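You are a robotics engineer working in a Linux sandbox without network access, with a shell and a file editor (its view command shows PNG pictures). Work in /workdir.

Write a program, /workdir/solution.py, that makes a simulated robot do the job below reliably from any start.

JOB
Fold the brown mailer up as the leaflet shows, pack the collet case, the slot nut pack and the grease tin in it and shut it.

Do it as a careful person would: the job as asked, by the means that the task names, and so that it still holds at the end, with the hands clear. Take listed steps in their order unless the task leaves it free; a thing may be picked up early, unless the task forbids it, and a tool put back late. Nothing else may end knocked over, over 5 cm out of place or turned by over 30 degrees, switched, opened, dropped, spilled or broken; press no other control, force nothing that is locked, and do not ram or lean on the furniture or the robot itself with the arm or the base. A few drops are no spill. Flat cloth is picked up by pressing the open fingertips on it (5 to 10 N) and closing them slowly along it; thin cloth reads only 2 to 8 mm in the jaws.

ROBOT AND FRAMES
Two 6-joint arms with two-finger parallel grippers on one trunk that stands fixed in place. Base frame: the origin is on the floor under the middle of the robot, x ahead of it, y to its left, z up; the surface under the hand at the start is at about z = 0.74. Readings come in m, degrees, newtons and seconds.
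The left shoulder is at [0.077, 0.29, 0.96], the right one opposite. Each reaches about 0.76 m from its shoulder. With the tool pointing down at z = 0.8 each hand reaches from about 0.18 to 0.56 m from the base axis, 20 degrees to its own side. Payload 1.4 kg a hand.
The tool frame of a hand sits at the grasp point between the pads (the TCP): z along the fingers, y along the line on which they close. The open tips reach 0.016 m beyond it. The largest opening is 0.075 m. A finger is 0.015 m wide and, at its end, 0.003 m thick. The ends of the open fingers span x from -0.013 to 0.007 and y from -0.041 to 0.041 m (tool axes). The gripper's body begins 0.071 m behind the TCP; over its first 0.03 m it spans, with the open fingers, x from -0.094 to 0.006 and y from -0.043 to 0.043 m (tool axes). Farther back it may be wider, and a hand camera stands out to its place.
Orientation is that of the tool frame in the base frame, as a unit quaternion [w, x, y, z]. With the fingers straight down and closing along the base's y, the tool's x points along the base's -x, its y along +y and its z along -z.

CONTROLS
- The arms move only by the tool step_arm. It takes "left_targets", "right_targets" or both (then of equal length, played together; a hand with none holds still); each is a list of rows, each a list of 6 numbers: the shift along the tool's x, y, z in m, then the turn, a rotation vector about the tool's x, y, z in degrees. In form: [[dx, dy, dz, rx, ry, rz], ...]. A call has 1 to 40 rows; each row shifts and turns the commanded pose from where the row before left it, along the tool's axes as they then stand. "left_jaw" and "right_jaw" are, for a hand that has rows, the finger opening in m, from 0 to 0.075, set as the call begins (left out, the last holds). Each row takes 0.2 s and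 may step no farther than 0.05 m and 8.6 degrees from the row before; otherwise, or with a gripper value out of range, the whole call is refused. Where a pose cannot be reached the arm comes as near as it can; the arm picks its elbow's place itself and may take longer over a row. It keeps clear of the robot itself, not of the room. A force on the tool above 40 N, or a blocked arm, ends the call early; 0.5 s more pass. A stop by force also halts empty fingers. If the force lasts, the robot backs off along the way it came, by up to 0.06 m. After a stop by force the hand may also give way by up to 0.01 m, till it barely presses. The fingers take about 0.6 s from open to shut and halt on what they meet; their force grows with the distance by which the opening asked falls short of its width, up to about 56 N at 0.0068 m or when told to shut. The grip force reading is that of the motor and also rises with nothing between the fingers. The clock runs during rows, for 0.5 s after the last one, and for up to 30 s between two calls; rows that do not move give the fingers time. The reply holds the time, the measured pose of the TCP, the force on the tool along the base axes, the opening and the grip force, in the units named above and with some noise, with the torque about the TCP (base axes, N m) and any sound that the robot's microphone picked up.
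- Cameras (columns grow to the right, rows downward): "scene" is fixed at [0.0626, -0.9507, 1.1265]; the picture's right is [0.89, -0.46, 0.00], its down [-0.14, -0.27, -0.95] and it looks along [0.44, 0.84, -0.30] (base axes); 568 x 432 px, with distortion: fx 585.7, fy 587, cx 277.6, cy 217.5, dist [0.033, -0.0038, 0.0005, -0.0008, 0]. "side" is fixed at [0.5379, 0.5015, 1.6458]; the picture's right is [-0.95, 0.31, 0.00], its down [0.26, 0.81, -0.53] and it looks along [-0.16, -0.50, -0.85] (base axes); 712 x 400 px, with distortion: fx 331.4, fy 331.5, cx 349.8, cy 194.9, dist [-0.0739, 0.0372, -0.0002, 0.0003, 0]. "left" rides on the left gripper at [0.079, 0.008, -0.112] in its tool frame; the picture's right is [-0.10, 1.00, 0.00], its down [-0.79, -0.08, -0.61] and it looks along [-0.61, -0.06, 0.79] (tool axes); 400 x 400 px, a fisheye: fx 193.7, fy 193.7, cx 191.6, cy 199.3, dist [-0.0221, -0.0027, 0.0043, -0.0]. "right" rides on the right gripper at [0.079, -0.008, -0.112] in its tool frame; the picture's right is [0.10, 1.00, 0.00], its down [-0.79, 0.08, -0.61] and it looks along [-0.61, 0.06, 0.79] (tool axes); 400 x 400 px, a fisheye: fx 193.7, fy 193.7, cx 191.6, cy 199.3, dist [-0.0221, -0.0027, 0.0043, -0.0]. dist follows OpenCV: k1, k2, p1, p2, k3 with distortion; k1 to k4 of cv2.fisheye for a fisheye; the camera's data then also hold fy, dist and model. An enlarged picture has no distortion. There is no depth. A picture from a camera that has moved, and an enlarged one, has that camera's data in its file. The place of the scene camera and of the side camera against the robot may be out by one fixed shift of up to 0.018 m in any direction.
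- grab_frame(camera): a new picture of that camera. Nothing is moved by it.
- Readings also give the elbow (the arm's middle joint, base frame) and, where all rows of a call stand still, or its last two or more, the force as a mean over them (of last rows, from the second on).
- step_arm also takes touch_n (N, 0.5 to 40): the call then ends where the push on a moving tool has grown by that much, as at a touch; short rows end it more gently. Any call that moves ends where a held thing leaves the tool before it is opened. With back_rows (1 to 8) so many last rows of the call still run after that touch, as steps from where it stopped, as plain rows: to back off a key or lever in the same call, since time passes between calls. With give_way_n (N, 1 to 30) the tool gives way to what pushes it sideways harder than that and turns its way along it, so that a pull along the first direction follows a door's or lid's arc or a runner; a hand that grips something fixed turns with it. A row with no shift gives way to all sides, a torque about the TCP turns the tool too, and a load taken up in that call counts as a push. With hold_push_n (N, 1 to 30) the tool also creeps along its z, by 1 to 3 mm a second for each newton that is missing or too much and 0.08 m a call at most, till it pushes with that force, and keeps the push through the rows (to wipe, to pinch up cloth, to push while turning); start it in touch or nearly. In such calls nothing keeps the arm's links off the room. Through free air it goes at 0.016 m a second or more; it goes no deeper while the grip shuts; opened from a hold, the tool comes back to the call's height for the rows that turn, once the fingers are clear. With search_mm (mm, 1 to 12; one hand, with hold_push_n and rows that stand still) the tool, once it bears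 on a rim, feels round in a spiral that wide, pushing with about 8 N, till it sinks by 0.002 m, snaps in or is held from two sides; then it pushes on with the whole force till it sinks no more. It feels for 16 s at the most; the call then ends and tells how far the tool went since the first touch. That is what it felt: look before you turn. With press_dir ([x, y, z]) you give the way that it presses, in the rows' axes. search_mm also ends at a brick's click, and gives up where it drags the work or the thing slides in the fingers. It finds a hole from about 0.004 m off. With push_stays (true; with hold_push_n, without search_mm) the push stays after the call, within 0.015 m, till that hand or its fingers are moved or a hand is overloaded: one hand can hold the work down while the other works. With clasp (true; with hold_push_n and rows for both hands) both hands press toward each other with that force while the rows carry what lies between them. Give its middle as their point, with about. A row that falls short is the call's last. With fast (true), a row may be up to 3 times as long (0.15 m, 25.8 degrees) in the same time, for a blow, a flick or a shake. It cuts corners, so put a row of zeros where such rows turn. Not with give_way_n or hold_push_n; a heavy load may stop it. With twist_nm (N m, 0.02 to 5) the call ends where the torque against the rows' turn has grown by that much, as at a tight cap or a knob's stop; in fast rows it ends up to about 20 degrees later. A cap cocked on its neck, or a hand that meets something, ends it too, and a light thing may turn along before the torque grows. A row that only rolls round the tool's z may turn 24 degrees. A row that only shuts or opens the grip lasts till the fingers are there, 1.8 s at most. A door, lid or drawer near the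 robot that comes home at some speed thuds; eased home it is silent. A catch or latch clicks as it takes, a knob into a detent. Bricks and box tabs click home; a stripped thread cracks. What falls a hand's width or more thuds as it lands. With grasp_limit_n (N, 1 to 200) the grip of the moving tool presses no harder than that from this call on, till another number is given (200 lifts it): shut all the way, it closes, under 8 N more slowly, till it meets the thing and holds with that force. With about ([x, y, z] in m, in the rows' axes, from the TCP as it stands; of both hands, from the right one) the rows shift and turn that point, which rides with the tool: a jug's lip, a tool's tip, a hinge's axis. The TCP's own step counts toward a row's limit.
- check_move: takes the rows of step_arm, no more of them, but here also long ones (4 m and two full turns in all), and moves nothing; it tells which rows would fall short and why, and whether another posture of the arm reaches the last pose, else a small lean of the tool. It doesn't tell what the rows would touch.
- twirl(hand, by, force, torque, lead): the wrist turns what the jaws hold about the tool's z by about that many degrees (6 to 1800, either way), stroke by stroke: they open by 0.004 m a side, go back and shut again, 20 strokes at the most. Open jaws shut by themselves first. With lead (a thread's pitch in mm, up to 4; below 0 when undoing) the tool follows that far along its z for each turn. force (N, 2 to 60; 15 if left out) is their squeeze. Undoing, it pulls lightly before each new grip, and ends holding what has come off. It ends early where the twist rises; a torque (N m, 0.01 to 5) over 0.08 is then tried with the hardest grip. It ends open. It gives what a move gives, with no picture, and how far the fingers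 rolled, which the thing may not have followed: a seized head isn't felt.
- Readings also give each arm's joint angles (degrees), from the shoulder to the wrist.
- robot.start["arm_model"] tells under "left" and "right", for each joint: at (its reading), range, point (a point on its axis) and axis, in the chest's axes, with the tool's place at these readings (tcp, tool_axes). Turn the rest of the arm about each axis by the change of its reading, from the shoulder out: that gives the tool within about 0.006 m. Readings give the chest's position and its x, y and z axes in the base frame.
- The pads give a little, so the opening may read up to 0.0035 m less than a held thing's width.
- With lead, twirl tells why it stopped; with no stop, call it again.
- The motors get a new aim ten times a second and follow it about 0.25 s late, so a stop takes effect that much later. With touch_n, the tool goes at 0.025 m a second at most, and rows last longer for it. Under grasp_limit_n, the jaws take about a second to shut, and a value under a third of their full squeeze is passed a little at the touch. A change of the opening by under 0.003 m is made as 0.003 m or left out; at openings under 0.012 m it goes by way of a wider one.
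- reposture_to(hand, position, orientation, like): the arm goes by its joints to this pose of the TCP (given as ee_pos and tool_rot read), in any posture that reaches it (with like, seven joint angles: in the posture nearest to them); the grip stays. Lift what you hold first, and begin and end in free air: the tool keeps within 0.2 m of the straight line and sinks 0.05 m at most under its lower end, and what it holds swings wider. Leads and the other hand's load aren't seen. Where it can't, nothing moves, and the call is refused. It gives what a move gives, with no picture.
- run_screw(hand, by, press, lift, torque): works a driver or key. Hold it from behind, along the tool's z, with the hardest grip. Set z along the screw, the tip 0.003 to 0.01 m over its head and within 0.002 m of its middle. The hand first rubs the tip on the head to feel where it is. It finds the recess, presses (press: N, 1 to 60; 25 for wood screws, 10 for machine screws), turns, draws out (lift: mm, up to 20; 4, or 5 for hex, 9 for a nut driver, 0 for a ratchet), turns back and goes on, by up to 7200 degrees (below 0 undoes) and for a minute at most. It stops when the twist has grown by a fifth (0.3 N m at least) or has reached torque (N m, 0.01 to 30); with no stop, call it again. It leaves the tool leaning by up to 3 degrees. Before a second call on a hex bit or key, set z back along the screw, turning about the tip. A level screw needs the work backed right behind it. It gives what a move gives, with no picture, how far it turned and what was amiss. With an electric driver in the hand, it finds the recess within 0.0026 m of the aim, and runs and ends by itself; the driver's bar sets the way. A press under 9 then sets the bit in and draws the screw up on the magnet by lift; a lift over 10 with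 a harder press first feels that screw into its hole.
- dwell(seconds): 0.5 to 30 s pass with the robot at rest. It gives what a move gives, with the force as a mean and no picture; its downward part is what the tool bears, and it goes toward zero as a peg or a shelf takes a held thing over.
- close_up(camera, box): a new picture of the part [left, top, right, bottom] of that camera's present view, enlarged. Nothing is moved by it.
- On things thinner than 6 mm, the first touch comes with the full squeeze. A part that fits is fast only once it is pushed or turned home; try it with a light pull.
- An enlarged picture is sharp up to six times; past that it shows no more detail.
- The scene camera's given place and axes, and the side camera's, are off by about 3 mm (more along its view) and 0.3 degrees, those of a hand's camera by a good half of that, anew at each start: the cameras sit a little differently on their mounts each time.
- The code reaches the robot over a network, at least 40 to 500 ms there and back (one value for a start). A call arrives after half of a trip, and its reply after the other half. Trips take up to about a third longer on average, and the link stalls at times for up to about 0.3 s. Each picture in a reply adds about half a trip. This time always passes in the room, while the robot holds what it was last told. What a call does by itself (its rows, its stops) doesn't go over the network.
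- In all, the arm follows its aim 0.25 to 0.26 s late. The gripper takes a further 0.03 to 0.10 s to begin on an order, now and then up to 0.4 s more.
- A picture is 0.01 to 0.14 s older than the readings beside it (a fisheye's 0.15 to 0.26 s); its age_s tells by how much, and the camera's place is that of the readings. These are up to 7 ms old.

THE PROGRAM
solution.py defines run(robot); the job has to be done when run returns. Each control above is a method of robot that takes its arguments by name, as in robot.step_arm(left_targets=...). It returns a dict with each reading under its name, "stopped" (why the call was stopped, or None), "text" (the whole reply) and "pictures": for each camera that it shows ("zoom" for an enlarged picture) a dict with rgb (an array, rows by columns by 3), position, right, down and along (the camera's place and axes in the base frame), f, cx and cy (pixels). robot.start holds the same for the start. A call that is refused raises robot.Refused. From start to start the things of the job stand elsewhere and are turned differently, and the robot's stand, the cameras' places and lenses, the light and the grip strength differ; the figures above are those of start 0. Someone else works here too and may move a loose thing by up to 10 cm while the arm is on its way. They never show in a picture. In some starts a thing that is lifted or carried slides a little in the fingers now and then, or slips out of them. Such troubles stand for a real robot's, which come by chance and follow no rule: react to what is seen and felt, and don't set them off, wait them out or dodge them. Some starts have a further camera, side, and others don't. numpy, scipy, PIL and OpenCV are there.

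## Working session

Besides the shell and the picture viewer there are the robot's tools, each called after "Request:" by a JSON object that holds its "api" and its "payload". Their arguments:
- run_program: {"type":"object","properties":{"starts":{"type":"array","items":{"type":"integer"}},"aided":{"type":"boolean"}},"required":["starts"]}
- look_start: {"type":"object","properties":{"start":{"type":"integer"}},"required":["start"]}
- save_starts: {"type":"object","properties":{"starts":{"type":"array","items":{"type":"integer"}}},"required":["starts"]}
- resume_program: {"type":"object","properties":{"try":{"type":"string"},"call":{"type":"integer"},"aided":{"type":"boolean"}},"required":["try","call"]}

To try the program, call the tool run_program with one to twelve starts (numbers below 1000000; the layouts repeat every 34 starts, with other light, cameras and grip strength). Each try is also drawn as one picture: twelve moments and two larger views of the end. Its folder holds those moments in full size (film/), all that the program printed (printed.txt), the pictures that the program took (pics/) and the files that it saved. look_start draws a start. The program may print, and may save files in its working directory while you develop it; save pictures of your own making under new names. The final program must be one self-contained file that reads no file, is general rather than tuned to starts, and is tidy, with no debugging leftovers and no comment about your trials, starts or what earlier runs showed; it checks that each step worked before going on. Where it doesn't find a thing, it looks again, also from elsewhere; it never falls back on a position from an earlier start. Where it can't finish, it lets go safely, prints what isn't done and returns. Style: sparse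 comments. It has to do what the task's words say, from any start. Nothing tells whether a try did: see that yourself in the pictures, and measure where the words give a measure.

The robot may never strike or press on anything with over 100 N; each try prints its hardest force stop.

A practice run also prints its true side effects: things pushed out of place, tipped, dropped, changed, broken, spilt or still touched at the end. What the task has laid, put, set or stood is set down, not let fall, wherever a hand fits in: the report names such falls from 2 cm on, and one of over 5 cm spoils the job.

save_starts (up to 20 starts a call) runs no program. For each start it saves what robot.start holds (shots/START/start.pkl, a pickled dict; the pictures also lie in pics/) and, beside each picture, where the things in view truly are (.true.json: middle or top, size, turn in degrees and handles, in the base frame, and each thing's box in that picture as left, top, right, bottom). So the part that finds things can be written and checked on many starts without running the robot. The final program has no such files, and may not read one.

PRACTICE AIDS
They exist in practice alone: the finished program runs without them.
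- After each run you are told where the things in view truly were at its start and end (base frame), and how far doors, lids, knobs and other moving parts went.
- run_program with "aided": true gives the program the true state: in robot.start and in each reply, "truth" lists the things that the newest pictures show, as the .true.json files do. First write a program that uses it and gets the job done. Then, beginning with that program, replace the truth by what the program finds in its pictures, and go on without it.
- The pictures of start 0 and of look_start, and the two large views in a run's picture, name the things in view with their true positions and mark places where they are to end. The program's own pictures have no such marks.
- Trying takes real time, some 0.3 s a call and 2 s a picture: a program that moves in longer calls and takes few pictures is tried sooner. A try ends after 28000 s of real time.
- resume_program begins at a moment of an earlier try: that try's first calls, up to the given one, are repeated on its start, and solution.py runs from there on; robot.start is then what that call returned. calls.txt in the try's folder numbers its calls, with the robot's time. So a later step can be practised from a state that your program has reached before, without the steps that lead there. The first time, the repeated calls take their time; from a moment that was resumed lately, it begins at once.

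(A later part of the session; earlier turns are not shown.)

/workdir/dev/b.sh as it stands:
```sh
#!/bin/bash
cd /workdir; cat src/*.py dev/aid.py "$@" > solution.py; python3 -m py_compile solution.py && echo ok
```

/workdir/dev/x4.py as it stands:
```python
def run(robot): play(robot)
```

```bash
cd /workdir; cat src/e_job.py src/j_main.py src/h_pack.py; cat dev/aid.py
```

```text
# ---------------------------------------------------------------- the job: where things are, and looking at them
# Poses near the mailer are written for the left hand in the mailer's frame and mirrored for the right.
CORNER = A([6, 0, 16.])
ALONG = A([1, 0, 0.])
MIDDLE = A([0, 45, 0.])
END = {LEFT: 'L', RIGHT: 'R'}
SIGHTS = ((180, 30, -90, 380), (-90, 25, -90, 360), (225, 45, 300, 340), (170, 55, 250, 330), (180, 50, 180, 330),
          (150, 40, 170, 330), (200, 12, 200, 290), (-90, 35, 180, 340), (-20, 20, -90, 280), (200, 25, 320, 300))


def flat(x, y, yaw):
    return np.r_[x, y, yaw, np.zeros(len(CREASES))]


class Job:
    def __init__(self, robot):
        self.rig = Rig(robot)
        self.arms = self.left, self.right = self.rig.arms
        self.views = [View(arm, robot.start['pictures'][arm.name]) for arm in self.arms]
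        self.things = [Thing('collet case', 'blue', (64, 42, 20), (49, -3), -10), Thing('slot nut pack', 'white', (56, 38, 22), (-51, -5), 10),
                       Thing('grease tin', 'red', (44, 44, 19), (-2, -12), 0)]
        self.bench, self.stations, self.slips = None, (), []
        self.locate(flat(380, 0, -90))

    def locate(self, state):
        self.state, self.centre, self.axes = np.r_[state[:2], wrap(state[2]), state[3:]], A([*state[:2], 0]), Rz(state[2])
        self.angles = dict(zip(CREASES, state[3:]))
        points = rims(state)[0]
        self.raised = points[points[:, 2] > 10]

    def other(self, arm):
        return self.right if arm is self.left else self.left

    def at(self, arm, place, R, at=TIP, push=NO_FORCE):
        axes, hand = self.axes * [arm.side, 1, 1], A([1, arm.side, 1])
        return Pose(self.centre + axes @ place, axes @ R * hand, at * hand, axes @ push)

    def local(self, arm, at=TIP):
        return (arm.point(at * A([1, arm.side, 1])) - self.centre) @ self.axes * [arm.side, 1, 1]

    def on_panel(self, arm, name, angles, place, R, at=TIP, push=NO_FORCE, upright=False):
        """A pose given in the flat frame of a panel; an upright hand does not turn with the panel."""
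        turn, shift = panel_frames(angles)[name]
        return self.at(arm, turn @ place + shift, R if upright else turn @ R, at, turn @ push)

    def shift(self, arm, *steps, **options):
        """Let off any push, then move the hand on by these steps without turning it."""
        p, R = arm.pose(arm.goal)
        places = p + R @ TIP + np.cumsum([(0, 0, 0), *steps], 0) * [arm.side, 1, 1] @ self.axes.T
        if arm.push.any():
            with suppress(Trouble):
                self.rig.move(arm, Pose(places[0], R), rest=0)
        self.rig.move(arm, *(Pose(place, R) for place in places[1:]), **options)

    def gaps(self, arm, q, jaw=75, floor=-20, things=()):
        """Least distances of the hand from the room, the robot's mounting plate, the floor, raised panels and things."""
        centres, radii = hull(arm.side, q, jaw)
        x, _, z = centres.T
        # The robot keeps its gripper's body well off the plate; its wrist may pass over it.
        plate = np.hypot(np.maximum(x - 150, 0), np.maximum(abs(z - 130) - 35, 0)) + np.r_[11 * [0], -44, 4 * [999]]
        points = np.vstack([self.raised, *(thing.points() for thing in things), UP * 9999])
        loose = np.linalg.norm(centres[:, None] - points, axis=2).min(1)
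        return (A([self.bench.room(centres), plate, z - floor, loose]) - radii).min(1)

    def ease(self, arm, pose, **more):
        """How freely the arm takes a pose: its room in mm, or twice its leeway in degrees if that is less."""
        q = inverse(arm.side, *pose.tool())
        q = q - arm.fix[:6]
        return 2 * leeway(q) if leeway(q) < 0 else min(2 * leeway(q), *self.gaps(arm, q + arm.fix[:6], **more))

    def rest(self, arm):
        return Pose((300, 330 * arm.side, 205), lean(180, 0, 180))

    def travel(self, goals, jaws=None, rest=1):
        """Swing through free air, by way of higher or nearer poses where the direct way is not free."""
        def lack(arm, *poses):
            joints = [arm.goal + arm.fix[:6], *(inverse(arm.side, *pose.tool()) for pose in poses)]
            gaps = A([self.gaps(arm, q, floor=25) for a, b in zip(joints, joints[1:]) for q in np.linspace(a, b, 11)])
            return max(0, *np.minimum(gaps[[0, -1]].min(0) - 3, 20) - gaps.min(0), *(-leeway(q) - 4 for q in joints[1:-1]))

        for arm, goal in goals.items():
            p, R = arm.pose(arm.goal)
            up, back = (Pose(p + step, R, np.zeros(3)) for step in (UP * 50, UP * 50 - ALONG * 70))
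            over, short = (Pose(goal.place + step, goal.R, goal.at) for step in (UP * 50, UP * 50 - ALONG * 70))
            ways = sorted((first + middle + last for middle in ((), (self.rest(arm),)) for last in ((), (over,), (short,))
                           for first in ((), (up,), (back,))), key=len)
            way = next((way for way in ways if not lack(arm, *way, goal)), None)
            for pose in min(ways, key=lambda way: lack(arm, *way, goal)) if way is None else way:
                self.rig.swing({arm: pose})
        self.rig.swing(goals, jaws, rest)

    def look(self, arm):
        return View(arm, self.rig.call('grab_frame', camera=arm.name)['pictures'][arm.name])

    def sight(self, arm, target, toward, tilt, camera, distance):
        """A pose from which the hand's camera sees the target above its fingers."""
        R = Rz(-90) * [arm.side, 1, 1] @ lean(toward, tilt, camera) * [1, arm.side, 1]
        return Pose(target, R, arm.mount[0] + A([-.39, 0, .92]) * distance)

    def tour(self, arm):
        """Views of the flat mailer from as many postures of one arm as the room allows."""
        target, views = np.clip(self.centre + self.axes @ MIDDLE, (330, -50, 0), (430, 120, 0)), []
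        for sight in SIGHTS:
            poses = (self.sight(arm, target + step, *sight) for step in ((0, 0, 0), (-40, 0, 0), (40, 0, 0), (0, 60, 0), (-40, 60, 0), (-80, 30, 0)))
            pose = next((pose for pose in poses if self.ease(arm, pose, floor=40) > 18 and self.clear_of_leaflet(arm, pose)), None)
            if pose:
                with suppress(Trouble):
                    self.travel({arm: pose}, rest=2)
                    arm.learn_lag()
                    views.append(self.look(arm))
        self.travel({arm: self.rest(arm)})
        return views

    def look_from_both_sides(self, nearer=0):
        middle, poses = np.clip(self.centre + self.axes @ MIDDLE, (370, -60, 0), (450, 140, 0)), {}
        for arm in self.arms:
            R = askew(90 * arm.side, 30, 180, 8)
            choice = [Pose(middle + (x - nearer, arm.side * 205, 190), R) for x in (25, 0, -25, -50, -75, -100)]
            poses[arm] = max(choice, key=lambda pose: min(self.ease(arm, pose), 20))
        self.travel(poses, {arm: 75 for arm in poses}, rest=2)
        return [self.look(arm) for arm in poses]

    def survey(self):
        """Find the bench and the mailer, and calibrate both arms on the flat mailer."""
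        self.bench = Bench(self.views)
        for tries_left in (2, 1, 0):
            self.locate(find_flat_mailer(self.views))
            self.travel({arm: self.rest(arm) for arm in self.arms}, {arm: 75 for arm in self.arms})
            self.views += self.tour(self.left) + self.tour(self.right) + self.look_from_both_sides()
            state = self.state.copy()
            good = calibrate(self.views, state)
            tell(self, f'good {[int(view in good) for view in self.views]}')
            # The last look of the left hand agrees only if the mailer has lain still all along.
            if min(sum(view.arm is arm for view in good) for arm in self.arms) > 3 and (self.views[-2] in good or not tries_left):
                self.locate(state)
                self.bench = Bench(self.views)
                return
            for arm in self.arms:
                arm.fix = np.zeros(18)
            self.views = self.look_from_both_sides(40)
        raise Trouble('the flat mailer is not seen well enough to calibrate the arms')

    def clear_of_leaflet(self, arm, pose):
        centres, radii = hull(arm.side, inverse(arm.side, *pose.tool()), 75)
        return (self.bench.room(centres) - radii).min() > 50

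    def inspect(self, changed=None):
        """Look from both sides and fit the mailer; `changed` gives the expected angle and its spread for creases just worked."""
        before, guess, spread = self.state, self.state.copy(), np.r_[8, 8, 4, np.full(len(CREASES), 2.)]
        for name, (angle, doubt) in (changed or {}).items():
            guess[3 + CREASES.index(name)], spread[3 + CREASES.index(name)] = angle, doubt
        self.locate(guess)
        for nearer in (0, 50, 25):
            try:
                self.views = self.look_from_both_sides(nearer)
            except Trouble as trouble:
                print(f'looking at the mailer: {trouble}')
                self.back_off()
                continue
            for start, doubt in self.hunches(guess, spread):
                state, wrong = fit_mailer(self.views, start, doubt, np.r_[start[:3], before[3:]])
                tell(self, f'fit {wrong:.3f}') if wrong > .008 else 0
                if wrong < .015:
                    return self.locate(state)
        self.locate(before)
        raise Trouble('the mailer does not look as it should')

    def hunches(self, guess, spread):
        """Where to start fitting the mailer, and how freely: as expected first, then ever farther afield."""
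        yield guess, spread
        if abs(guess[3:]).max() < 30:
            yield np.r_[find_flat_mailer(self.views)[:3], guess[3:]], np.maximum(spread, 4)
        yield guess, np.r_[48, 48, 24, spread[3:]]
        yield guess, np.r_[24, 24, 12, np.where(spread[3:] > 0, np.maximum(2 * spread[3:], 12), 0)]

    def back_off(self):
        """Let go and draw both hands out of the work."""
        for arm in sorted(self.arms, key=lambda arm: np.linalg.norm(arm.push)):
            arm.goal, arm.push = arm.q, NO_FORCE
            if arm.point()[2] < 170 or self.gaps(arm, arm.q).min() < 10:
                with suppress(Trouble):
                    self.rig.send({arm: [arm.row(arm.q)] * 4}, {arm: arm.width + 16})
                place, R = arm.point(), arm.pose()[1]
                back, out = -45 * R[:, 2], A([0, 50 * arm.side, 0])
                ways = [[Pose(place + step, R), Pose(place + step + UP * 60, R)] for step in (back, back / 2 + UP * 20, out + UP * 20, out + 30 * ALONG)]
                with suppress(Trouble):
                    self.rig.move(arm, *max(ways, key=lambda way: min(self.ease(arm, way[1]), self.ease(arm, way[0]) + 20, 15)), speed=60)
            arm.adrift = True

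    def attempt(self, what, step, expected, done, tries=3, needed=True):
        """Do a step and look at the mailer, again if need be, until the step's result shows."""
        for _ in range(tries):
            if done():
                return
            try:
                step()
            except Trouble as trouble:
                print(f'{what}: {trouble}')
                self.back_off()
            self.inspect(expected)
        if needed and not done():
            raise Trouble(f'{what} failed')


def run(robot):
    job = Closer(robot)
    steps = {'finding the mailer': job.survey, 'bringing it into place': job.arrange, 'raising the front wall': job.fold_front,
             'raising the back wall': job.fold_back, 'folding the ears in': job.fold_ears, 'rolling the side walls in': job.fold_sides,
             'packing the things': job.pack, 'shutting the lid': job.shut}
    try:
        for what, step in list(steps.items()):
            step()
            del steps[what]
        print('The mailer is folded, packed and shut.')
    except (Trouble, robot.Refused) as trouble:
        print(f'Stopped: {trouble}. Not done: {", ".join(steps)}.')
        with suppress(Trouble, robot.Refused):
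            job.back_off()


# ---------------------------------------------------------------- packing
class Packer(Folder):
    def over_berth(self, thing, height, u=None, back=0, push=0):
        R = self.axes @ Ry(thing.tilt) @ askew(180, 0, -90, DIP)
        place = self.centre + self.axes @ (thing.berth[0] if u is None else u, thing.berth[1] - back, height)
        return Pose(place, R, self.grasp(thing, place, 0, DIP).at, -push * UP)

    def inside(self, thing):
        return (abs((thing.place - self.centre) @ self.axes)[:2] < (75, 45)).all()

    def packed(self, thing):
        """Whether its place is in the box and the last views show its colour there."""
        shown = sum(view.overlap(view.colours[thing.colour], [thing.outline(view, *thing.place[:2], thing.yaw)]) for view in self.views)
        tell(self, f'{thing.name} shown {shown}')
        return shown > 40 and self.inside(thing)

    def fetch(self, thing):
        """Bring a thing to just above its berth; returns the hand that has it there, if any."""
        held = self.pick_up(thing, (DIP,), 45)
        if not held:
            return self.park(thing, self.work_area, self.work_area)
        arm = held[0]
        try:
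            self.travel({arm: self.over_berth(thing, 50, -190 * arm.side, 12)})
            self.carry(arm, thing, self.over_berth(thing, 78, -160 * arm.side, 12), self.over_berth(thing, 76, back=12),
                       self.over_berth(thing, 62, back=3), self.over_berth(thing, 40), speed=70)
            return arm
        except Trouble as trouble:
            print(f'carrying the {thing.name}: {trouble}')
        if self.holds(arm, thing):
            self.shift(arm, UP * max(90 - arm.point()[2], 0), speed=60)
            self.rig.move(arm, self.over_berth(thing, 80, -190 * arm.side, 12), speed=60)
            self.put_down(arm, thing, DIP)
        else:
            thing.place = arm.point() * (1, 1, 0)
            self.back_off()
        self.find(thing, arm)

    def stow(self, thing):
        """Set a thing down in its berth; one that should be in the box and does not show there is looked for."""
        if self.inside(thing):
            return self.find(thing)
        rig, arm = self.rig, self.fetch(thing)
        if arm:
            floor = 3 + thing.size[1] / 2 * abs(sin(thing.tilt))
            with suppress(Trouble):
                rig.settle(arm)
                rig.move(arm, self.over_berth(thing, floor + 10), speed=50, rest=0)
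                rig.move(arm, self.over_berth(thing, floor), self.over_berth(thing, floor, push=3), speed=25)
            tell(self, 'down', arm, self.over_berth(thing, 0).at * [1, arm.side, 1])
            thing.place, thing.yaw = self.over_berth(thing, 0).place, self.state[2] + 90
            rig.move(arm, self.over_berth(thing, floor), jaw=thing.size[1] + 6, rest=3)
            rig.move(arm, self.over_berth(thing, 40), self.over_berth(thing, 70, back=8), speed=60, rest=0)
            rig.move(arm, self.over_berth(thing, 90, -190 * arm.side, 20))

    def pack(self):
        for thing in self.things:
            self.attempt(f'packing the {thing.name}', lambda: self.stow(thing), None, lambda: self.packed(thing), 7, needed=False)
            if not self.inside(thing):
                raise Trouble(f'the {thing.name} is not in the mailer')
            tell(self, str(where(self)))


# ---------------------------------------------------------------- practice aids
import pickle, json, time
np.set_printoptions(precision=1, suppress=True, linewidth=200)
SHORT = {'front wall': 'front', 'back wall': 'back', 'lid': 'lid', 'tuck flap': 'tuck'}
for _w, _e in (('left', 'L'), ('right', 'R')):
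    SHORT.update({f'{_w} front ear': 'front ear' + _e, f'{_w} back ear': 'back ear' + _e, f'{_w} lid wing': 'wing' + _e,
                  f'{_w} outer wall': 'outer' + _e, f'{_w} wall top': 'top' + _e, f'{_w} inner wall': 'inner' + _e})
def true_state(reading):
    th = {t['name']: t for t in reading.get('truth', [])}; m = th.get('brown mailer')
    ang = {SHORT[n[13:]]: t['now'] for n, t in th.items() if 'now' in t and n[13:] in SHORT}
    if m is None: return None, None, ang, th
    c = A(m['centre']) * 1000 - TABLE; yaw = m['yaw']; fr = panel_frames(ang); num = 0
    for n, t in th.items():
        k = SHORT.get(n[13:])
        if k and 'pivot' in t and k[:3] in ('out', 'top') and (k[0] == 'o' or 'outer' + k[-1] in ang):
            R, s = fr[k]; l = R @ [*PANELS[k][1], 0] + s; d = A(t['pivot']) * 1000 - TABLE - c
            num += complex(d[0], d[1]) * complex(l[0], l[1]).conjugate()
    if abs(num) > 1e4: yaw = yaw + np.clip(wrap(np.degrees(np.angle(num)) - yaw), -.5, .5)
    B = Rz(yaw); loc = lambda n, k: (A(th['brown mailer ' + n][k]) * 1000 - TABLE - A([c[0], c[1], 0])) @ B
    for w, sg in (('back', 1), ('front', -1)):
        for e in ('left', 'right'):
            if w not in ang and f'brown mailer {e} {w} ear' in th:
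                a = A(th[f'brown mailer {e} {w} ear']['axis']) @ B * (1 if e == 'left' else -1); ang[w] = np.degrees(np.arctan2(a[2] * sg, a[1]))
    for e in ('left', 'right'):
        if f'brown mailer {e} lid wing' in th:
            a = A(th[f'brown mailer {e} lid wing']['axis']) @ B * (1 if e == 'left' else -1); tot = np.degrees(np.arctan2(a[2], a[1]))
            if 'back' in ang and 'lid' not in ang: ang['lid'] = wrap(tot - ang['back'])
            if 'lid' in ang and 'back' not in ang: ang['back'] = wrap(tot - ang['lid'])
    return c, yaw, dict(sorted(ang.items(), key=lambda i: NAMES.index(i[0]))), th
def tell(job, tag='', arm=None, at=TIP, last={}):
    c, yaw, ang, th = true_state(job.rig.reading); s = ''
    if arm is not None: s = f' at {job.local(arm, A(at, float)).round().astype(int)} F {(-arm.force @ job.axes * [arm.side, 1, 1]).round().astype(int)} w{arm.width:.1f}'
    print(f'[{job.rig.n}] {tag}{s} |', '' if c is None else f'{c[0]:.0f},{c[1]:.0f} y{yaw:.1f} t{th["brown mailer"]["tilt"]}',
          ' '.join(f"{k.replace('front ear', 'fe').replace('back ear', 'be')}={v:.0f}" for k, v in ang.items() if abs(v - last.get(k, 0)) > 1.2)); last.update({k: v for k, v in ang.items() if abs(v - last.get(k, 0)) > 1.2})
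def see(job):
    c, yaw, ang, th = true_state(job.rig.reading)
    if c is not None: job.centre, job.axes = A([c[0], c[1], 0]), Rz(yaw)
    job.angles.update(ang)
    for t in job.things:
        if t.name in th: t.place, t.yaw = (A(th[t.name]['centre']) * 1000 - TABLE) * [1, 1, 0], th[t.name]['yaw']
def where(job):
    c, yaw, ang, th = true_state(job.rig.reading); c, B = (job.centre, job.axes) if c is None else (c * [1, 1, 0], Rz(yaw))
    return {t.name[:4]: ((((A(th[t.name]['centre']) * 1000 - TABLE) - c) @ B).round().astype(int).tolist(), th[t.name]['tilt']) for t in job.things if t.name in th}
_call = Rig.call
def _counted(self, control, **k):
    r = _call(self, control, **k); self.n += 1
    if r.get('stopped'): print(f'  [{self.n}] stopped:', r['stopped'][:110])
    odd = [l for l in r.get('text', '').split('\n') if l.strip() and not l.startswith(('t:', 'left_', 'right_', 'chest', 'left joints allow', 'right joints allow', 'truth', 'stops so far'))]
    if odd and control not in ('close_up', 'grab_frame') and not r.get('stopped'): print(f'  [{self.n}] text:', ' / '.join(odd).replace('out of reach, approached as far as the arm can', 'short')[:200])
    snd = [l for l in r.get('text', '').split('\n') if re.search('click|sound|thud|hear', l)]
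    if snd and r.get('stopped'): print(f'  [{self.n}] SOUND', snd[0][:100])
    self.bad += bool(r.get('stopped') or 'out of reach' in r.get('text', ''))
    if self.bad > 14: raise SystemExit
    return r
Rig.call = _counted; Rig.n = 0; Rig.bad = 0
def snap(job, cam='scene', P=(0, 30, 50), half=170, name=None):
    c = job.cams.get(cam) or job.cams['scene']; cam = cam if cam in job.cams else 'scene'
    d = (job.centre + job.axes @ A(P, float) + TABLE) / 1000 - c['position']; z = d @ c['along']
    x = d @ c['right'] / z * c['f'] + c['cx']; y = d @ c['down'] / z * c['f'] + c['cy']; r = half / 1000 / z * c['f']; H, W = c['rgb'].shape[:2]
    im = job.rig.call('close_up', camera=cam, box=[int(max(0, x - r)), int(max(0, y - r * .75)), int(min(W, x + r)), int(min(H, y + r * .75))])['pictures']['zoom']['rgb']
    job.snaps.append(cv2.putText(cv2.resize(im, (480, 360), interpolation=cv2.INTER_AREA), f'{job.rig.n} {name or ""}', (4, 16), 0, .55, (255, 255, 0), 1))
    S = job.snaps + [job.snaps[0] * 0] * (-len(job.snaps) % 3)
    cv2.imwrite('snaps.png', np.vstack([np.hstack(S[i:i + 3]) for i in range(0, len(S), 3)])[..., ::-1])
def save(job, tag):
    d = dict(arms=[a.__dict__ for a in job.arms], things=[t.__dict__ for t in job.things], bench=job.bench.__dict__, n=job.rig.n, cams=job.cams,
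             rest={k: v for k, v in job.__dict__.items() if k in ('state', 'work_area', 'gauge', 'slips')})
    pickle.dump(d, open(f'state_{tag}.pkl', 'wb')); print(f'== saved {tag} at call {job.rig.n} t={job.rig.reading["t"]:.0f}')
def begin(robot, run=None, tag=None):
    st = robot.start
    if run: robot.start = pickle.load(open('/workdir/shots/9/start.pkl', 'rb'))
    job = Closer(robot); job.snaps = []; job.gauge = np.zeros(3); job.cams = {k: v for k, v in st.get('pictures', {}).items() if k in ('scene', 'side')}
    if run:
        d = pickle.load(open(f'/workdir/runs/{run}/state_{tag}.pkl', 'rb')); job.rig.n = d['n']; job.cams = d['cams']; job.rig.reading = robot.start = st
        for o, v in zip([*job.arms, *job.things], d['arms'] + d['things']): o.__dict__.update(v)
        for a, v in zip(job.arms, d['arms']): a.balance = v.get('balance')
        job.bench = Bench.__new__(Bench); job.bench.__dict__.update(d['bench']); job.__dict__.update(d['rest']); job.locate(job.state); job.choose_stations()
        if 'left_ee_pos' in st:
            for a in job.arms: a.read(st)
    return job
def compare(job, tag='seen'):
    c, yaw, ang, th = true_state(job.rig.reading)
    if c is None: return print(f'[{job.rig.n}] {tag}', job.state[:3], {k: round(v) for k, v in job.angles.items() if abs(v) > 3})
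    e = job.state[:3] - (*c[:2], yaw); e[2] = wrap(e[2])
    print(f'[{job.rig.n}] {tag} {job.state[:3]} err {e}', ' '.join(f"{k.replace('front ear', 'fe').replace('back ear', 'be')}={v:.0f}/{job.angles[k]:.0f}" for k, v in ang.items() if abs(v - job.angles[k]) > 3))
def spy(cls, name, after):
    f = getattr(cls, name)
    def g(self, *a, **k):
        r = f(self, *a, **k); after(self, r, *a); return r
    setattr(cls, name, g)
def _found(job, r, t, arm=None):
    th = true_state(job.rig.reading)[3]
    if arm and t.name in th: print(f'[{job.rig.n}] {t.name[:6]} {t.place[:2]} err {t.place[:2] - A(th[t.name]["centre"][:2]) * 1000} {0 if t.round else wrap(2 * (t.yaw - th[t.name]["yaw"])) / 2:.0f}')
spy(Job, 'inspect', lambda job, r, *a: compare(job)); spy(Mover, 'find', _found)
spy(Mover, 'drag', lambda job, r, c, d, p: tell(job, f'drag {c[0][:, :2].round().astype(int).tolist()} {d} {p[0]} -> {p[-1]}'))
def zoom(job, arm, P, half, size=720):
    c = job.rig.call('grab_frame', camera=arm.name)['pictures'][arm.name]
    d = (job.centre + job.axes @ A(P, float) + TABLE) / 1000 - c['position']; x, y, z = d @ c['right'], d @ c['down'], d @ c['along']
    r = np.hypot(x, y); th = np.arctan2(r, z); u, v = c['cx'] + c['f'] * th * x / r, c['cy'] + c['f'] * th * y / r; h = half / 1000 / np.linalg.norm(d) * c['f']
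    im = job.rig.call('close_up', camera=arm.name, box=[int(max(0, u - h)), int(max(0, v - h)), int(min(400, u + h)), int(min(400, v + h))])['pictures']['zoom']
    job.zooms = getattr(job, 'zooms', []) + [cv2.resize(im['rgb'], (size, size))]; cv2.imwrite('zooms.png', np.hstack(job.zooms)[..., ::-1]); return im
STAGES = dict(s='survey', a='arrange', f='fold_front', b='fold_back', e='fold_ears', w='fold_sides', p='pack', z='shut')
def play(robot, stages='safbewpz', run=None, tag=None, fresh=True):
    import traceback
    job = begin(robot, run, tag)
    try:
        if run and fresh:
            for a in job.arms: a.reset(); a.adrift = True
            job.inspect()
        for k in stages:
            getattr(job, STAGES[k])()
            if k == 's': compare(job); job.choose_stations(); print('stations', *(s.goal for s in job.stations))
            save(job, k)
    except Exception as e:
        print('FAILED', repr(e), [(f.name, f.lineno) for f in traceback.extract_tb(e.__traceback__)][1:]); tell(job)
    except SystemExit: print('too many stops')
    sys.stdout.flush(); open('log.txt', 'w').write(''.join(LOG)); _print(''.join(LOG[-3:])[-400:])
    return job
import sys, builtins, io
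LOG = []; _print = builtins.print
def print(*a, **k):
    b = io.StringIO(); _print(*a, **k, file=b); LOG.append(b.getvalue()); open('log.txt', 'a').write(b.getvalue())
def follow(job, base={}):
    c, yaw, ang, th = true_state(job.rig.reading); now = A([c[0], c[1], yaw]); base.setdefault('d', job.state[:3] - now)
    job.locate(np.r_[now + base['d'], job.state[3:]])
def fine(job, arm, tag):
    ang = true_state(job.rig.reading)[2]; e = END[arm.side]; o, t, i = (ang.get(k + e, np.nan) for k in SIDE)
    u = -93.2 - 53.1 * cos(o) - 6.8 * cos(o + t) - 54.4 * cos(o + t + i); z = 1.5 + 53.1 * sin(o) + 6.8 * sin(o + t) + 54.4 * sin(o + t + i)
    print(f'[{job.rig.n}] {tag} at {job.local(arm).round().astype(int)} Fz{-arm.force[2]:.0f} w{arm.width:.1f} g{job.rig.reading[arm.name + "_gripper_force"]} | {o} {t} {i} tab {u:.2f} {z:.2f} f{ang.get("front", 0):.0f} b{ang.get("back", 0):.0f}')
def verbose(lo=0, hi=9999, pics=True):
    c0 = Rig.call
    def c(self, control, **k):
        r = c0(self, control, **k)
        if control not in ('grab_frame', 'close_up') and lo <= self.n <= hi:
            print(self.n, control[:4], [len(v) for v in k.values() if isinstance(v, list)], *(f'{a.name[0]} F{a.force.round().astype(int)} p{a.point().round().astype(int)} q{a.q.round().astype(int)}' for a in self.arms if a.name + '_targets' in k or r['stopped']))
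        if pics and control == 'step_arm' and (r['stopped'] or 'leant' in r['text']):
            ims = []
            for cam in ('scene', 'side'):
                with suppress(Exception): ims.append(cv2.resize(self.robot.grab_frame(camera=cam)['pictures'][cam]['rgb'], (640, 440)))
            cv2.imwrite(f'stop{self.n}.png', np.hstack(ims)[..., ::-1])
            if lo <= self.n <= hi: raise SystemExit
        return r
    Rig.call = c
```

```bash
cd /workdir; cat src/g_fold.py
```

```text
# ---------------------------------------------------------------- folding
# Card springs back, so walls and ears are bent to their stop at 140 degrees and held there for a while.
# Front wall, its ear, skew of the fingers, push, downward push.
FRONT_ROLL = ((0, 35, 6, 0, 0), (40, 34, 22, 0, 0), (70, 26, 42, 0, 0), (100, 6, 56, 0, 0), (120, 0, 58, 0, 0), (143, -6, 57, 0, 3))
# Back wall, lid, its wing, skew of the fingers, push, downward push.
BACK_ROLL = ((0, 0, 33, 20, 0, 0), (25, 3, 25, 5, 2, 0), (60, 4, 15, -15, 2, 0), (84, 4, 5, -23, 1.5, 0), (84, 4, 5, -23, 1, 3.5))
BACK_OVER = ((100, 4, 0, -27, 1, 4), (115, 2, -3, -27, 0, 4), (128, 3, -5, -27, 0, 4), (141, 4, -5, -27, 0, 5))
# Outer wall, wall top, inner wall, tilt and dip of the hand, jaw, push, reach along the inner wall, inward pull.
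SIDE_SWEEP = ((8, 0, 0, 54, 9, 0, 0, 33, 0), (25, 5, 5, 54, 12, 0, .5, 33, 0), (45, 10, 6, 48, 22, 0, 1, 33, 0),
              (70, 16, 8, 33, 32, 12, 1, 33, 0), (90, 20, 10, 20, 36, 26, 1.5, 33, 0), (90, 38, 17, 12, 38, 50, 3, 20, 0))
SIDE_CREASE = ((90, 66, 17, 8, 38, 60, 4.5, 17, 1.4), (90, 82, 22, 4, 38, 60, 6, 18, 1.8), (90, 80, 20, 4, 38, 60, 3, 18, 1.8))
SIDE_ROLL = ((90, 86, 42, 0, 38, 60, 3.5, 34, 1.5), (90, 88, 58, 0, 36, 56, 3, 42, 1))
SIDE = 'outer', 'top', 'inner'


def partway(stages, angle):
    """The stage at which the first column has this angle, and the stages that follow it."""
    return A([np.interp(angle, A(stages)[:, 0], column) for column in A(stages).T]), [stage for stage in stages if stage[0] > angle + 5]


class Folder(Mover):
    def hold(self, arm, u, v, R, force=14, over=45):
        """Press the card to the table with shut fingertips."""
        def pose(height, push=0):
            return self.at(arm, (u, v, height), R, CORNER, -push * UP)

        self.travel({arm: pose(over)}, {arm: 0})
        self.rig.move(arm, pose(14), rest=0)
        self.rig.move(arm, pose(3), pose(3, 3), pose(3, force), speed=25)
        tell(self, f'hold {u} {v} {force}', arm, CORNER)

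    def hold_base(self, arm):
        self.hold(arm, -24, 3, lean(188, 44, 183), 11, 85)

    def leave_base(self, arm):
        self.shift(arm, (0, 0, 40), (-60, 0, 50), (-90, 0, 10), rest=0)

    def prise(self, arm, edge, length, turn, dip, angle, moment=110, press=6, jaw=75, give=12):
        """Lift a flat flap by friction, one pad pushing on its free edge while the other finger just clears the card."""
        edge = A([*edge, 0.])
        crease = edge + ALONG * length

        def lying(gap, height=0, inward=0, down=0):
            return self.at(arm, edge - ALONG * gap + UP * height, R, at, ALONG * inward - UP * down)

        def arc(a, radius=length, press=0., torque=0.):
            out, up = UP * sin(a) - ALONG * cos(a), UP * cos(a) + ALONG * sin(a)
            return self.at(arm, crease + out * radius, R, at, torque * up - press * out)

        def lift(angles):
            self.rig.move(arm, *(arc(a, length, press, moment / length * min(1, a / give)) for a in angles), speed=40)
            along, _, up = self.local(arm, at) - crease
            tell(self, f'prised {np.degrees(np.arctan2(up, -along)):.0f} r{np.hypot(along, up):.0f}/{length}', arm, at)
            return np.degrees(np.arctan2(up, -along)), np.hypot(along, up)

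        for clearance in (9.5, 6, 14):
            R = Rz(turn) @ askew(180, np.degrees(clearance / jaw), -90, dip)
            at = fingertip(R, -ALONG, jaw)
            self.travel({arm: lying(12, 35)}, {arm: jaw})
            self.rig.move(arm, lying(12, 10), rest=0)
            self.rig.move(arm, lying(12), lying(11, 0, 0, 3.5), lying(0, 0, 2, 3.5), lying(0, 0, press + 1, 3), speed=25)
            now, radius = lift((8, 16, 24))
            if radius > length - 13:
                break
            self.rig.move(arm, arc(35, radius), lying(12, 35), speed=50)
        else:
            raise Trouble('the finger slips off the edge')
        now, radius = lift(np.arange(32, angle + 1, 8))
        if angle - 16 < now < angle - 3:
            now, radius = lift([2 * angle - now])
        self.rig.move(arm, arc(now - 3), arc(now - 10, length + 16), arc(now - 10, length + 36), speed=40)
        tell(self, 'let go')
        if now > angle + 9:
            raise Trouble('the finger slips off the edge')

    def fork(self, panel, angles, spot, skew, push=0, down=0):
        """The left jaws on both faces of a flap, the fingers turned by `skew` in its plane."""
        pose = self.on_panel(self.left, panel, angles, (*spot, 0), aim((cos(skew), sin(skew), 0), A([0, -1, 0])), TIP, UP * push)
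        pose.push -= UP * down
        return pose

    def wing_fork(self, back, lid, wing, *how):
        return self.fork('wingL', {'back': back, 'lid': lid, 'wingL': wing}, (-102, 160), *how)

    def ear_fork(self, front, ear, skew, *how):
        """The fingers turn about the middle of their pads, 9 mm behind the tips."""
        return self.fork('front earL', {'front': front, 'front earL': ear}, (9 * cos(skew) - 117, 9 * sin(skew) - 80), skew, *how)

    def pinch(self, fork, wall):
        """Slip one finger under a raised flap and shut the other on it."""
        def pose(out, height):
            return Pose(fork.place + self.axes @ (-out, 0, height), fork.R)

        rig, arm = self.rig, self.left
        jaw, height = np.interp(wall, (0, 25), (32, 40)), np.interp(wall, (0, 25), (6.5, 3))
        self.travel({arm: pose(40, 30)}, {arm: jaw})
        rig.move(arm, pose(40, height + .5), speed=40)
        rig.settle(arm)
        rig.move(arm, pose(0, height), speed=40)
        rig.grip(arm, 0)
        tell(self, 'shut', arm)
        self.still_pinched(arm)

    def still_pinched(self, arm):
        if not 1 < arm.width < 5:
            raise Trouble('the card is not between the fingers')

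    def raise_front(self):
        """Take the front wall by its left ear and roll it up."""
        rig, (L, R), front = self.rig, self.arms, max(self.angles['front'], 0)
        start, stages = partway(FRONT_ROLL, front * (front > 6))
        self.hold(R, -30, 15, lean(185, 38, 185), 14)
        if front + self.angles['front earL'] < 20:
            self.prise(L, (-140, -75), 50, 0, 3, 40, 55, 4.5)
        self.pinch(self.ear_fork(*start), front)
        rig.move(L, *(self.ear_fork(*stage) for stage in stages), speed=50)
        tell(self, 'over', L)
        self.still_pinched(L)
        rig.wait(16)
        rig.move(L, self.ear_fork(110, 0, 58, 0, 2), self.ear_fork(86, 0, 58, 0, 2), speed=50)
        tell(self, 'back', L)
        rig.grip(L, 30)
        self.shift(L, (-35, 0, 55))
        self.shift(R, UP * 45, rest=0)
        tell(self, 'out')

    def raise_back(self):
        """Take the lid by its left wing and roll it up, and the back wall with it."""
        rig, (L, R), back = self.rig, self.arms, max(self.angles['back'], 0)
        start, stages = partway(BACK_ROLL, back * (back > 6))
        if back < 10:
            self.hold(R, -45, 162, lean(232, 36, -80), 12)
            if self.angles['wingL'] < 20:
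                self.prise(L, (-125.8, 168), 44, 0, 22, 40)
            self.pinch(self.wing_fork(*BACK_ROLL[0]), 0)
            self.shift(R, UP * 80, rest=0)
        self.hold(R, -50, 0, lean(188, 45, 195), 14, 70)
        if back >= 10:
            self.pinch(self.wing_fork(back, self.angles['lid'], *start[2:4]), back)
        rig.move(L, *(self.wing_fork(*stage) for stage in stages), speed=50)
        tell(self, 'up', L)
        self.still_pinched(L)
        self.shift(R, (0, 0, 30), (-170, -20, 30), rest=0)
        rig.move(L, *(self.wing_fork(*stage) for stage in BACK_OVER), speed=50)
        tell(self, 'over', L)
        self.still_pinched(L)
        rig.wait(14)
        rig.move(L, self.wing_fork(120, 0, -5, -27, 0, 2), self.wing_fork(100, 0, -3, -27, 0, 1), self.wing_fork(88, -2, 0, -27), speed=50)
        rig.grip(L, 30)
        self.shift(L, (-60, -10, 25))
        tell(self, 'out')

    def fold_ear(self, arm, wall):
        """Push an ear round to its stop with the fingertips, so that it comes to rest near square."""
        s, name = (1 if wall == 'back' else -1), wall + ' earL'

        def pose(a, push=0., beyond=0, lift=0):
            late = np.clip((a - 30) / 50, 0, 1)
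            turn, shift = panel_frames({wall: 82 + 8 * late, name: a})[name]
            if s > 0:
                R, at, radius = lean(230 - 10 * late, 50 + 5 * late, 302 + 8 * late), TIP + (1 - late) * A([7, 0, -16]), 49 - 13 * late
            else:
                R, at, radius = lean(185, 45, 190), TIP, 36
            place = turn @ (-90 - radius - beyond, s * (75 - (4 - 2 * s) * late), -2 - 3 * late) + shift + UP * lift
            return self.at(arm, place, R, at, turn @ (push * A([.8 * (1 - late), -.4 * late, 0]) * (s > 0) + push * UP))

        gap = -3 if s > 0 else -20
        self.travel({arm: pose(gap, 0, 30, 60)}, {arm: 0})
        self.rig.move(arm, pose(gap, 0, 30), pose(gap, 0, 8), speed=60)
        self.rig.move(arm, pose(0, .5), pose(30, 1), *(pose(a, 1.5) for a in (60, 90, 115, 142)), speed=45)
        tell(self, 'ear', arm)
        self.rig.wait(8)
        self.rig.move(arm, pose(130), pose(100), pose(70), pose(60, 0, 40, 20), pose(60, 0, 50, 70), speed=60)
        tell(self, 'out')

    def hook(self, arm, u, v):
        """A fingertip behind the lid's wing."""
        R = lean(195, 66, 195)
        return self.at(arm, (u, v, 114), R, fingertip(R, A([0, 1, 0]), 75) * [0, 1, 1])

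    def erect(self):
        """Folding the ears has leant both walls outward: nudge them upright again."""
        (L, R), poke = self.arms, lean(180, 25, 180)

        def stage(u, v, front, height=40):
            return self.hook(L, u, v), self.at(R, (-55, front, height), poke, fingertip(poke, A([0, -1, 0]), 50) * [0, 1, 1])

        behind = np.interp(self.angles['back'], (55, 72), (160, 118))
        self.travel(dict(zip((L, R), stage(-165, behind, -82, 90))), {L: 75, R: 50})
        for stages in ([(-108, behind, -82), (-108, 50, -55)], [(-108, 75, -70), (-108, 100, -82), (-165, 100, -82, 90)]):
            self.rig.lines(dict(zip((L, R), zip(*(stage(*s) for s in stages)))), speed=60)
            tell(self, 'erect')

    def on_side(self, arm, outer, top, inner, R, jaw, push=0., reach=33, lift=0, finger=ALONG):
        """A fingertip on the outer face of a side's inner wall."""
        return self.on_panel(arm, 'innerL', {'outerL': outer, 'topL': top, 'innerL': inner}, (-153.1 - reach, -3, lift - 3),
                             R, fingertip(R, finger, jaw) * [0, 1, 1], UP * push, True)

    def side_angles(self, arm):
        """How far a side's outer wall is raised, and how far its inner wall is bent against that."""
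        outer, top, inner = (self.angles[name + END[arm.side]] for name in SIDE)
        return A([outer, top + inner])

    def lift_side(self, arm):
        """Get one finger under a flat side and crease it up far enough for the shut fingers."""
        def scoop(outer, reach, lift=0, push=0):
            top = max(outer / 10, bent * (outer > 10))
            return self.on_side(arm, outer, top, outer / 10, Rz(24) @ askew(180, 52, -90, 8), 32, push, reach, lift, -ALONG)

        raised, bent = self.side_angles(arm)
        if raised + bent < 14:
            self.prise(arm, (-204.2, 0), 54, 10, 8, 56, 125, 7, 52, 24)
        self.travel({arm: scoop(0, 72, 35)}, {arm: 32})
        self.rig.move(arm, scoop(0, 68, 14), scoop(0, 64, 6.5), speed=25)
        self.rig.settle(arm)
        self.rig.move(arm, scoop(0, 44, 6.5), scoop(3, 37, 1), speed=30)
        tip = scoop(0, 0).at * [1, arm.side, 1]
        tell(self, 'under', arm, tip)
        if self.local(arm, tip)[0] < -199:
            raise Trouble('the finger does not get under the side')
        self.rig.move(arm, scoop(20, 35, 0, 1), scoop(40, 35, 0, 1), scoop(60, 35, 0, 1), scoop(40, 35), scoop(20, 37), scoop(10, 70), speed=55)
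        tell(self, 'scooped')

    def clamp(self, arm, u, z, down=0, v=3, ahead=0.):
        return self.at(arm, (u, v, z), askew(180, 0, -90, 38), TIP, down * A([0, ahead, -1]))

    def hold_wall(self, arm):
        """Grip a finished side wall and bear down on it; returns the holding pose."""
        hold = self.clamp(arm, -90, 14, 9)
        self.travel({arm: self.clamp(arm, -90, 75)}, {arm: 34})
        self.rig.move(arm, self.clamp(arm, -90, 14), speed=60)
        self.rig.move(arm, self.clamp(arm, -90, 14), jaw=3, rest=4)
        self.rig.move(arm, hold, speed=30)
        tell(self, 'wall held', arm)
        return hold

    def straddle(self, arm):
        """Bear on the card with open fingers, one on either side of a pair of ears; returns the holding pose."""
        poses = [self.clamp(arm, -95, 6, push, 6) for push in (0, 3, 11)]
        self.travel({arm: self.clamp(arm, -95, 75, 0, 6)}, {arm: 44})
        self.rig.move(arm, self.clamp(arm, -95, 16, 0, 6), speed=60, rest=0)
        self.rig.move(arm, *poses, speed=25)
        tell(self, 'straddle', arm)
        return poses[-1]

    def let_go(self, arm):
        self.shift(arm, UP)
        self.rig.grip(arm, 44, 3)
        self.shift(arm, (0, -9, 75), speed=80)

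    def lock_side(self, arm, clicks, hold):
        """Wring a rolled side: each swing of the gripping hand drags the inner wall farther down, till both tabs click."""
        rig, other = self.rig, self.other(arm)

        def pose(tilt, down=0):
            return self.at(arm, (-89, -2, 28), Ry(tilt) @ askew(180, 0, -90, 38), A([0, 0, 7.]), -down * UP)

        def move(goal, speed=30, **options):
            """A stop also takes the push off the holding hand, which must press again."""
            with suppress(Trouble):
                if not other.push.any():
                    rig.move(other, hold, speed=25)
            with suppress(Trouble):
                rig.move(arm, goal, speed=speed, **options)

        move(self.clamp(arm, -80, 18), jaw=32, rest=2)
        for start in 6 * (-24, -8, -8):
            move(pose(start), rest=2)
            move(pose(start, 5), jaw=0, rest=4)
            tilt = start
            for step in (-16, -8, -3, 2, 7, 11):
                if step >= start and rig.clicks < clicks and arm.width > 7:
                    tilt = step
                    move(pose(tilt, 14), 15)
                    tell(self, f'wring {tilt}', arm)
            missed = arm.width < 7
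            move(pose(min(tilt, 8)), rest=2)
            with suppress(Trouble):
                rig.grip(arm, max(arm.width + 20, 30))
            if rig.clicks >= clicks or missed:
                break
        move(self.clamp(arm, -89, 18), jaw=60, rest=2)
        move(self.clamp(arm, -89, 75), 60)

    def catch_side(self, arm):
        """Take up a rolled side that has sprung open: one finger raises its outer wall, the other bends its inner wall down."""
        def pose(u, z, tilt, jaw):
            R = Ry(-tilt) @ askew(180, 0, -90, 34)
            return self.at(arm, (u, 0, z), R, fingertip(R, -ALONG, jaw) * [0, 1, 1])

        self.travel({arm: pose(-165, 70, 35, 70)}, {arm: 70})
        self.rig.move(arm, pose(-160, 36, 35, 70), pose(-97, 36, 35, 70), speed=60)
        tell(self, 'caught')
        for stage in ((-97, 34, 15, 50), (-97, 22, 0, 44)):
            self.rig.move(arm, pose(*stage), jaw=stage[3], speed=40)
            tell(self, 'caught')

    def sweep_side(self, arm, reached):
        """Sweep a side up with one fingertip and roll its inner wall over the ears."""
        raised, bent = self.side_angles(arm)

        def pose(outer, top, inner, tilt, dip, jaw, push, reach, inward, lift=0):
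            R = Rz(np.interp(outer, (25, 70), (24, 0))) @ Ry(-tilt) @ askew(180, 0, -90, dip)
            pose = self.on_side(arm, outer, max(top, (bent - inner) * (outer > 20)), inner, R, jaw, push, reach, lift)
            pose.push += self.axes @ ALONG * arm.side * inward
            return pose

        def through(stages):
            for stage in stages:
                self.rig.move(arm, pose(*stage), jaw=stage[5], speed=50, rest=0)
            tell(self, f'{stage}', arm, pose(*stage).at * [1, arm.side, 1])

        if raised > 25:
            start, stages = partway(SIDE_SWEEP[:-1], raised)
            self.travel({arm: pose(*start[:6], 0, 33, 0, -35)}, {arm: start[5]})
            through([start, *stages, SIDE_SWEEP[-1]])
        else:
            self.lift_side(arm)
            through([(8, 0, 0, 54, 9, 0, 0, 70, 0), *SIDE_SWEEP])
        reached((52, 15), (35, 20), (12, 10))
        for stages in (SIDE_CREASE, SIDE_ROLL):
            with suppress(Trouble):
                through(stages)

    def roll_side(self, arm, clicks, expected):
        """Roll a side in and lock it while the other hand holds the far end; `expected` follows how far it has got."""
        other, first, end = self.other(arm), arm is self.right, END[arm.side]

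        def reached(*angles):
            expected.update(zip((name + end for name in SIDE), angles))

        reached(*((self.angles[name + end], doubt) for name, doubt in zip(SIDE, (10, 12, 2))))
        if first:
            expected.update({'back': (80, 6), 'front': (82, 6)})
            self.square_up(self.stations[1])
            self.keep_upright(75)
        hold = self.straddle(other) if first else self.hold_wall(other)
        if self.side_angles(arm).sum() > 135:
            self.catch_side(arm)
        else:
            self.sweep_side(arm, reached)
        self.lock_side(arm, clicks, hold)
        reached((70, 20), (60, 20), (80, 25))
        if self.rig.clicks >= clicks:
            reached((90, 2), (81, 0), (99, 0))
            expected.update({'back': (87, 4), 'front': (87, 4), 'front ear' + end: (90, 0), 'back ear' + end: (90, 0)})
        self.let_go(other)
        tell(self, 'out')

    def carry_box(self, goal):
        """Both hands hold the side walls and slide the box."""
        def hands(*places, **options):
            self.rig.lines({arm: [self.clamp(arm, *place) for place in places] for arm in self.arms}, **options)

        self.travel({arm: self.clamp(arm, -90, 75) for arm in self.arms}, {arm: 34 for arm in self.arms})
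        hands((-90, 14), speed=60)
        hands((-90, 14), jaws={arm: 4 for arm in self.arms}, rest=4)
        self.locate(np.r_[goal, self.state[3:]])
        hands((-90, 15), speed=30, rest=2)
        hands((-90, 14), jaws={arm: 34 for arm in self.arms}, rest=4)
        hands((-90, 80), speed=60)

    def square_box(self):
        station = self.stations[2]
        self.attempt('squaring the box up', lambda: self.carry_box(station.goal), None, lambda: station.suits(self.state), 2, needed=False)

    def stand(self, least, *names):
        return all(self.angles[name] > least for name in names)

    def keep_upright(self, least):
        self.attempt('setting the walls upright', self.erect, {'back': (81, 6), 'front': (82, 6)},
                     lambda: self.stand(least, 'back', 'front'), 2, needed=False)

    def fold_front(self):
        self.attempt('raising the front wall', self.raise_front, {'front': (82, 12), 'front earL': (0, 10)}, lambda: self.stand(70, 'front'), 7)

    def fold_back(self):
        def step():
            self.square_up(self.stations[0])
            self.raise_back()

        self.attempt('raising the back wall', step, {'back': (81, 12), 'lid': (0, 6), 'wingL': (0, 10)}, lambda: self.stand(70, 'back'), 7)

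    def fold_ears(self):
        def unfolded(arm):
            return [wall for wall in ('back', 'front') if not self.stand(least - 4 * (wall == 'front'), f'{wall} ear{END[arm.side]}')]

        def step(arm):
            self.square_up(self.stations[1])
            self.hold_base(self.other(arm))
            for wall in unfolded(arm):
                self.fold_ear(arm, wall)
            self.leave_base(self.other(arm))

        for least in (75, 75, 70, 65):
            for arm in self.arms:
                expected = {'back': (74, 6), 'front': (77, 6), **{f'{wall} ear{END[arm.side]}': (82, 10) for wall in unfolded(arm)}}
                self.keep_upright(66)
                self.attempt('folding the ears in', lambda: step(arm), expected, lambda: not unfolded(arm), 1, needed=False)
            self.keep_upright(79)
            if not any(map(unfolded, self.arms)):
                return
        raise Trouble('the ears do not stay folded in')

    def fold_sides(self):
        for arm in (self.right, self.left):
            clicks, expected = self.rig.clicks + 2, {}
            self.attempt('rolling a side wall in', lambda: self.roll_side(arm, clicks, expected), expected, lambda: self.rig.clicks >= clicks, 7)
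        self.square_box()
```

```bash
cd /workdir; dev/b.sh dev/x4.py; cat dev/sum.py; cat dev/lock.py
```

```text
ok
import sys,glob,re
for f in sorted(glob.glob(f'/workdir/runs/{sys.argv[1]}_*/log.txt'), key=lambda f:int(re.search(r'start(\d+)',f)[1])):
    L=open(f).read().split('\n'); st={}; stage='-'; ev=[]
    for l in L:
        if '|' in l:
            for k,v in re.findall(r'(\w+)=(-?\d+)(?![/\d])',l.split('|')[1]): st[k]=int(v)
        m=re.match(r'== saved (\w) at call (\d+) t=(\d+)',l)
        if m: stage=m[1]; ev.append(f'{m[1]}{m[2]}')
        elif re.match(r'[a-zF].*: |FAILED|too many',l): ev.append('<'+re.sub(r'stopped in row \d+ ','',l)[:85]+'>')
        elif 'passed its limit' in l: ev.append('<'+re.sub(r'.*?(\[\d+\]).*(left|right).*at (\d+ N).*',r'\1 \2 \3',l)+'>')
    print(f.split('/')[3][4:], f"lid={st.get('lid')} tuck={st.get('tuck')}", ' '.join(ev))
import sys,glob,re
for f in sorted(glob.glob(f'/workdir/runs/{sys.argv[1]}_*/log.txt'), key=lambda f:int(re.search(r'start(\d+)',f)[1])):
    L=open(f).read().split('\n'); out=''; st={}; on=False; last=99
    for l in L:
        if '|' in l:
            for k,v in re.findall(r'(\w+)=(-?\d+)(?![/\d])',l.split('|')[1]): st[k]=int(v)
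        if l.startswith('== saved e'): on=True; out+=f"[F{st.get('front')} B{st.get('back')} e{st.get('feR')},{st.get('beR')},{st.get('feL')},{st.get('beL')}]"
        if l.startswith('== saved w'): break
        if not on: continue
        m=re.search(r'wring (-?\d+) at .* w([\d.]+)',l)
        if m:
            t=int(m[1])
            if t<=last: out+=f' w{m[2]}'
            out+='.'; last=t
        if 'straddle' in l: out+=' |S'; last=99
        if 'wall held' in l: out+=' |H'; last=99
        if 'caught' in l and not out.endswith('c'): out+='c'
        if 'click' in l: out+='K'*l.count('click')
        if 'passed its limit' in l and l.startswith('  ['): out+='!'+re.search(r'\((\w)',l)[1]
        if 'leant' in l: out+='(leant)'
        if 'short' in l: out+='(s)'
        if ' out |' in l: out+=f" F{st.get('front')}B{st.get('back')}"
    print(f.split('/')[3][9:], out)
```

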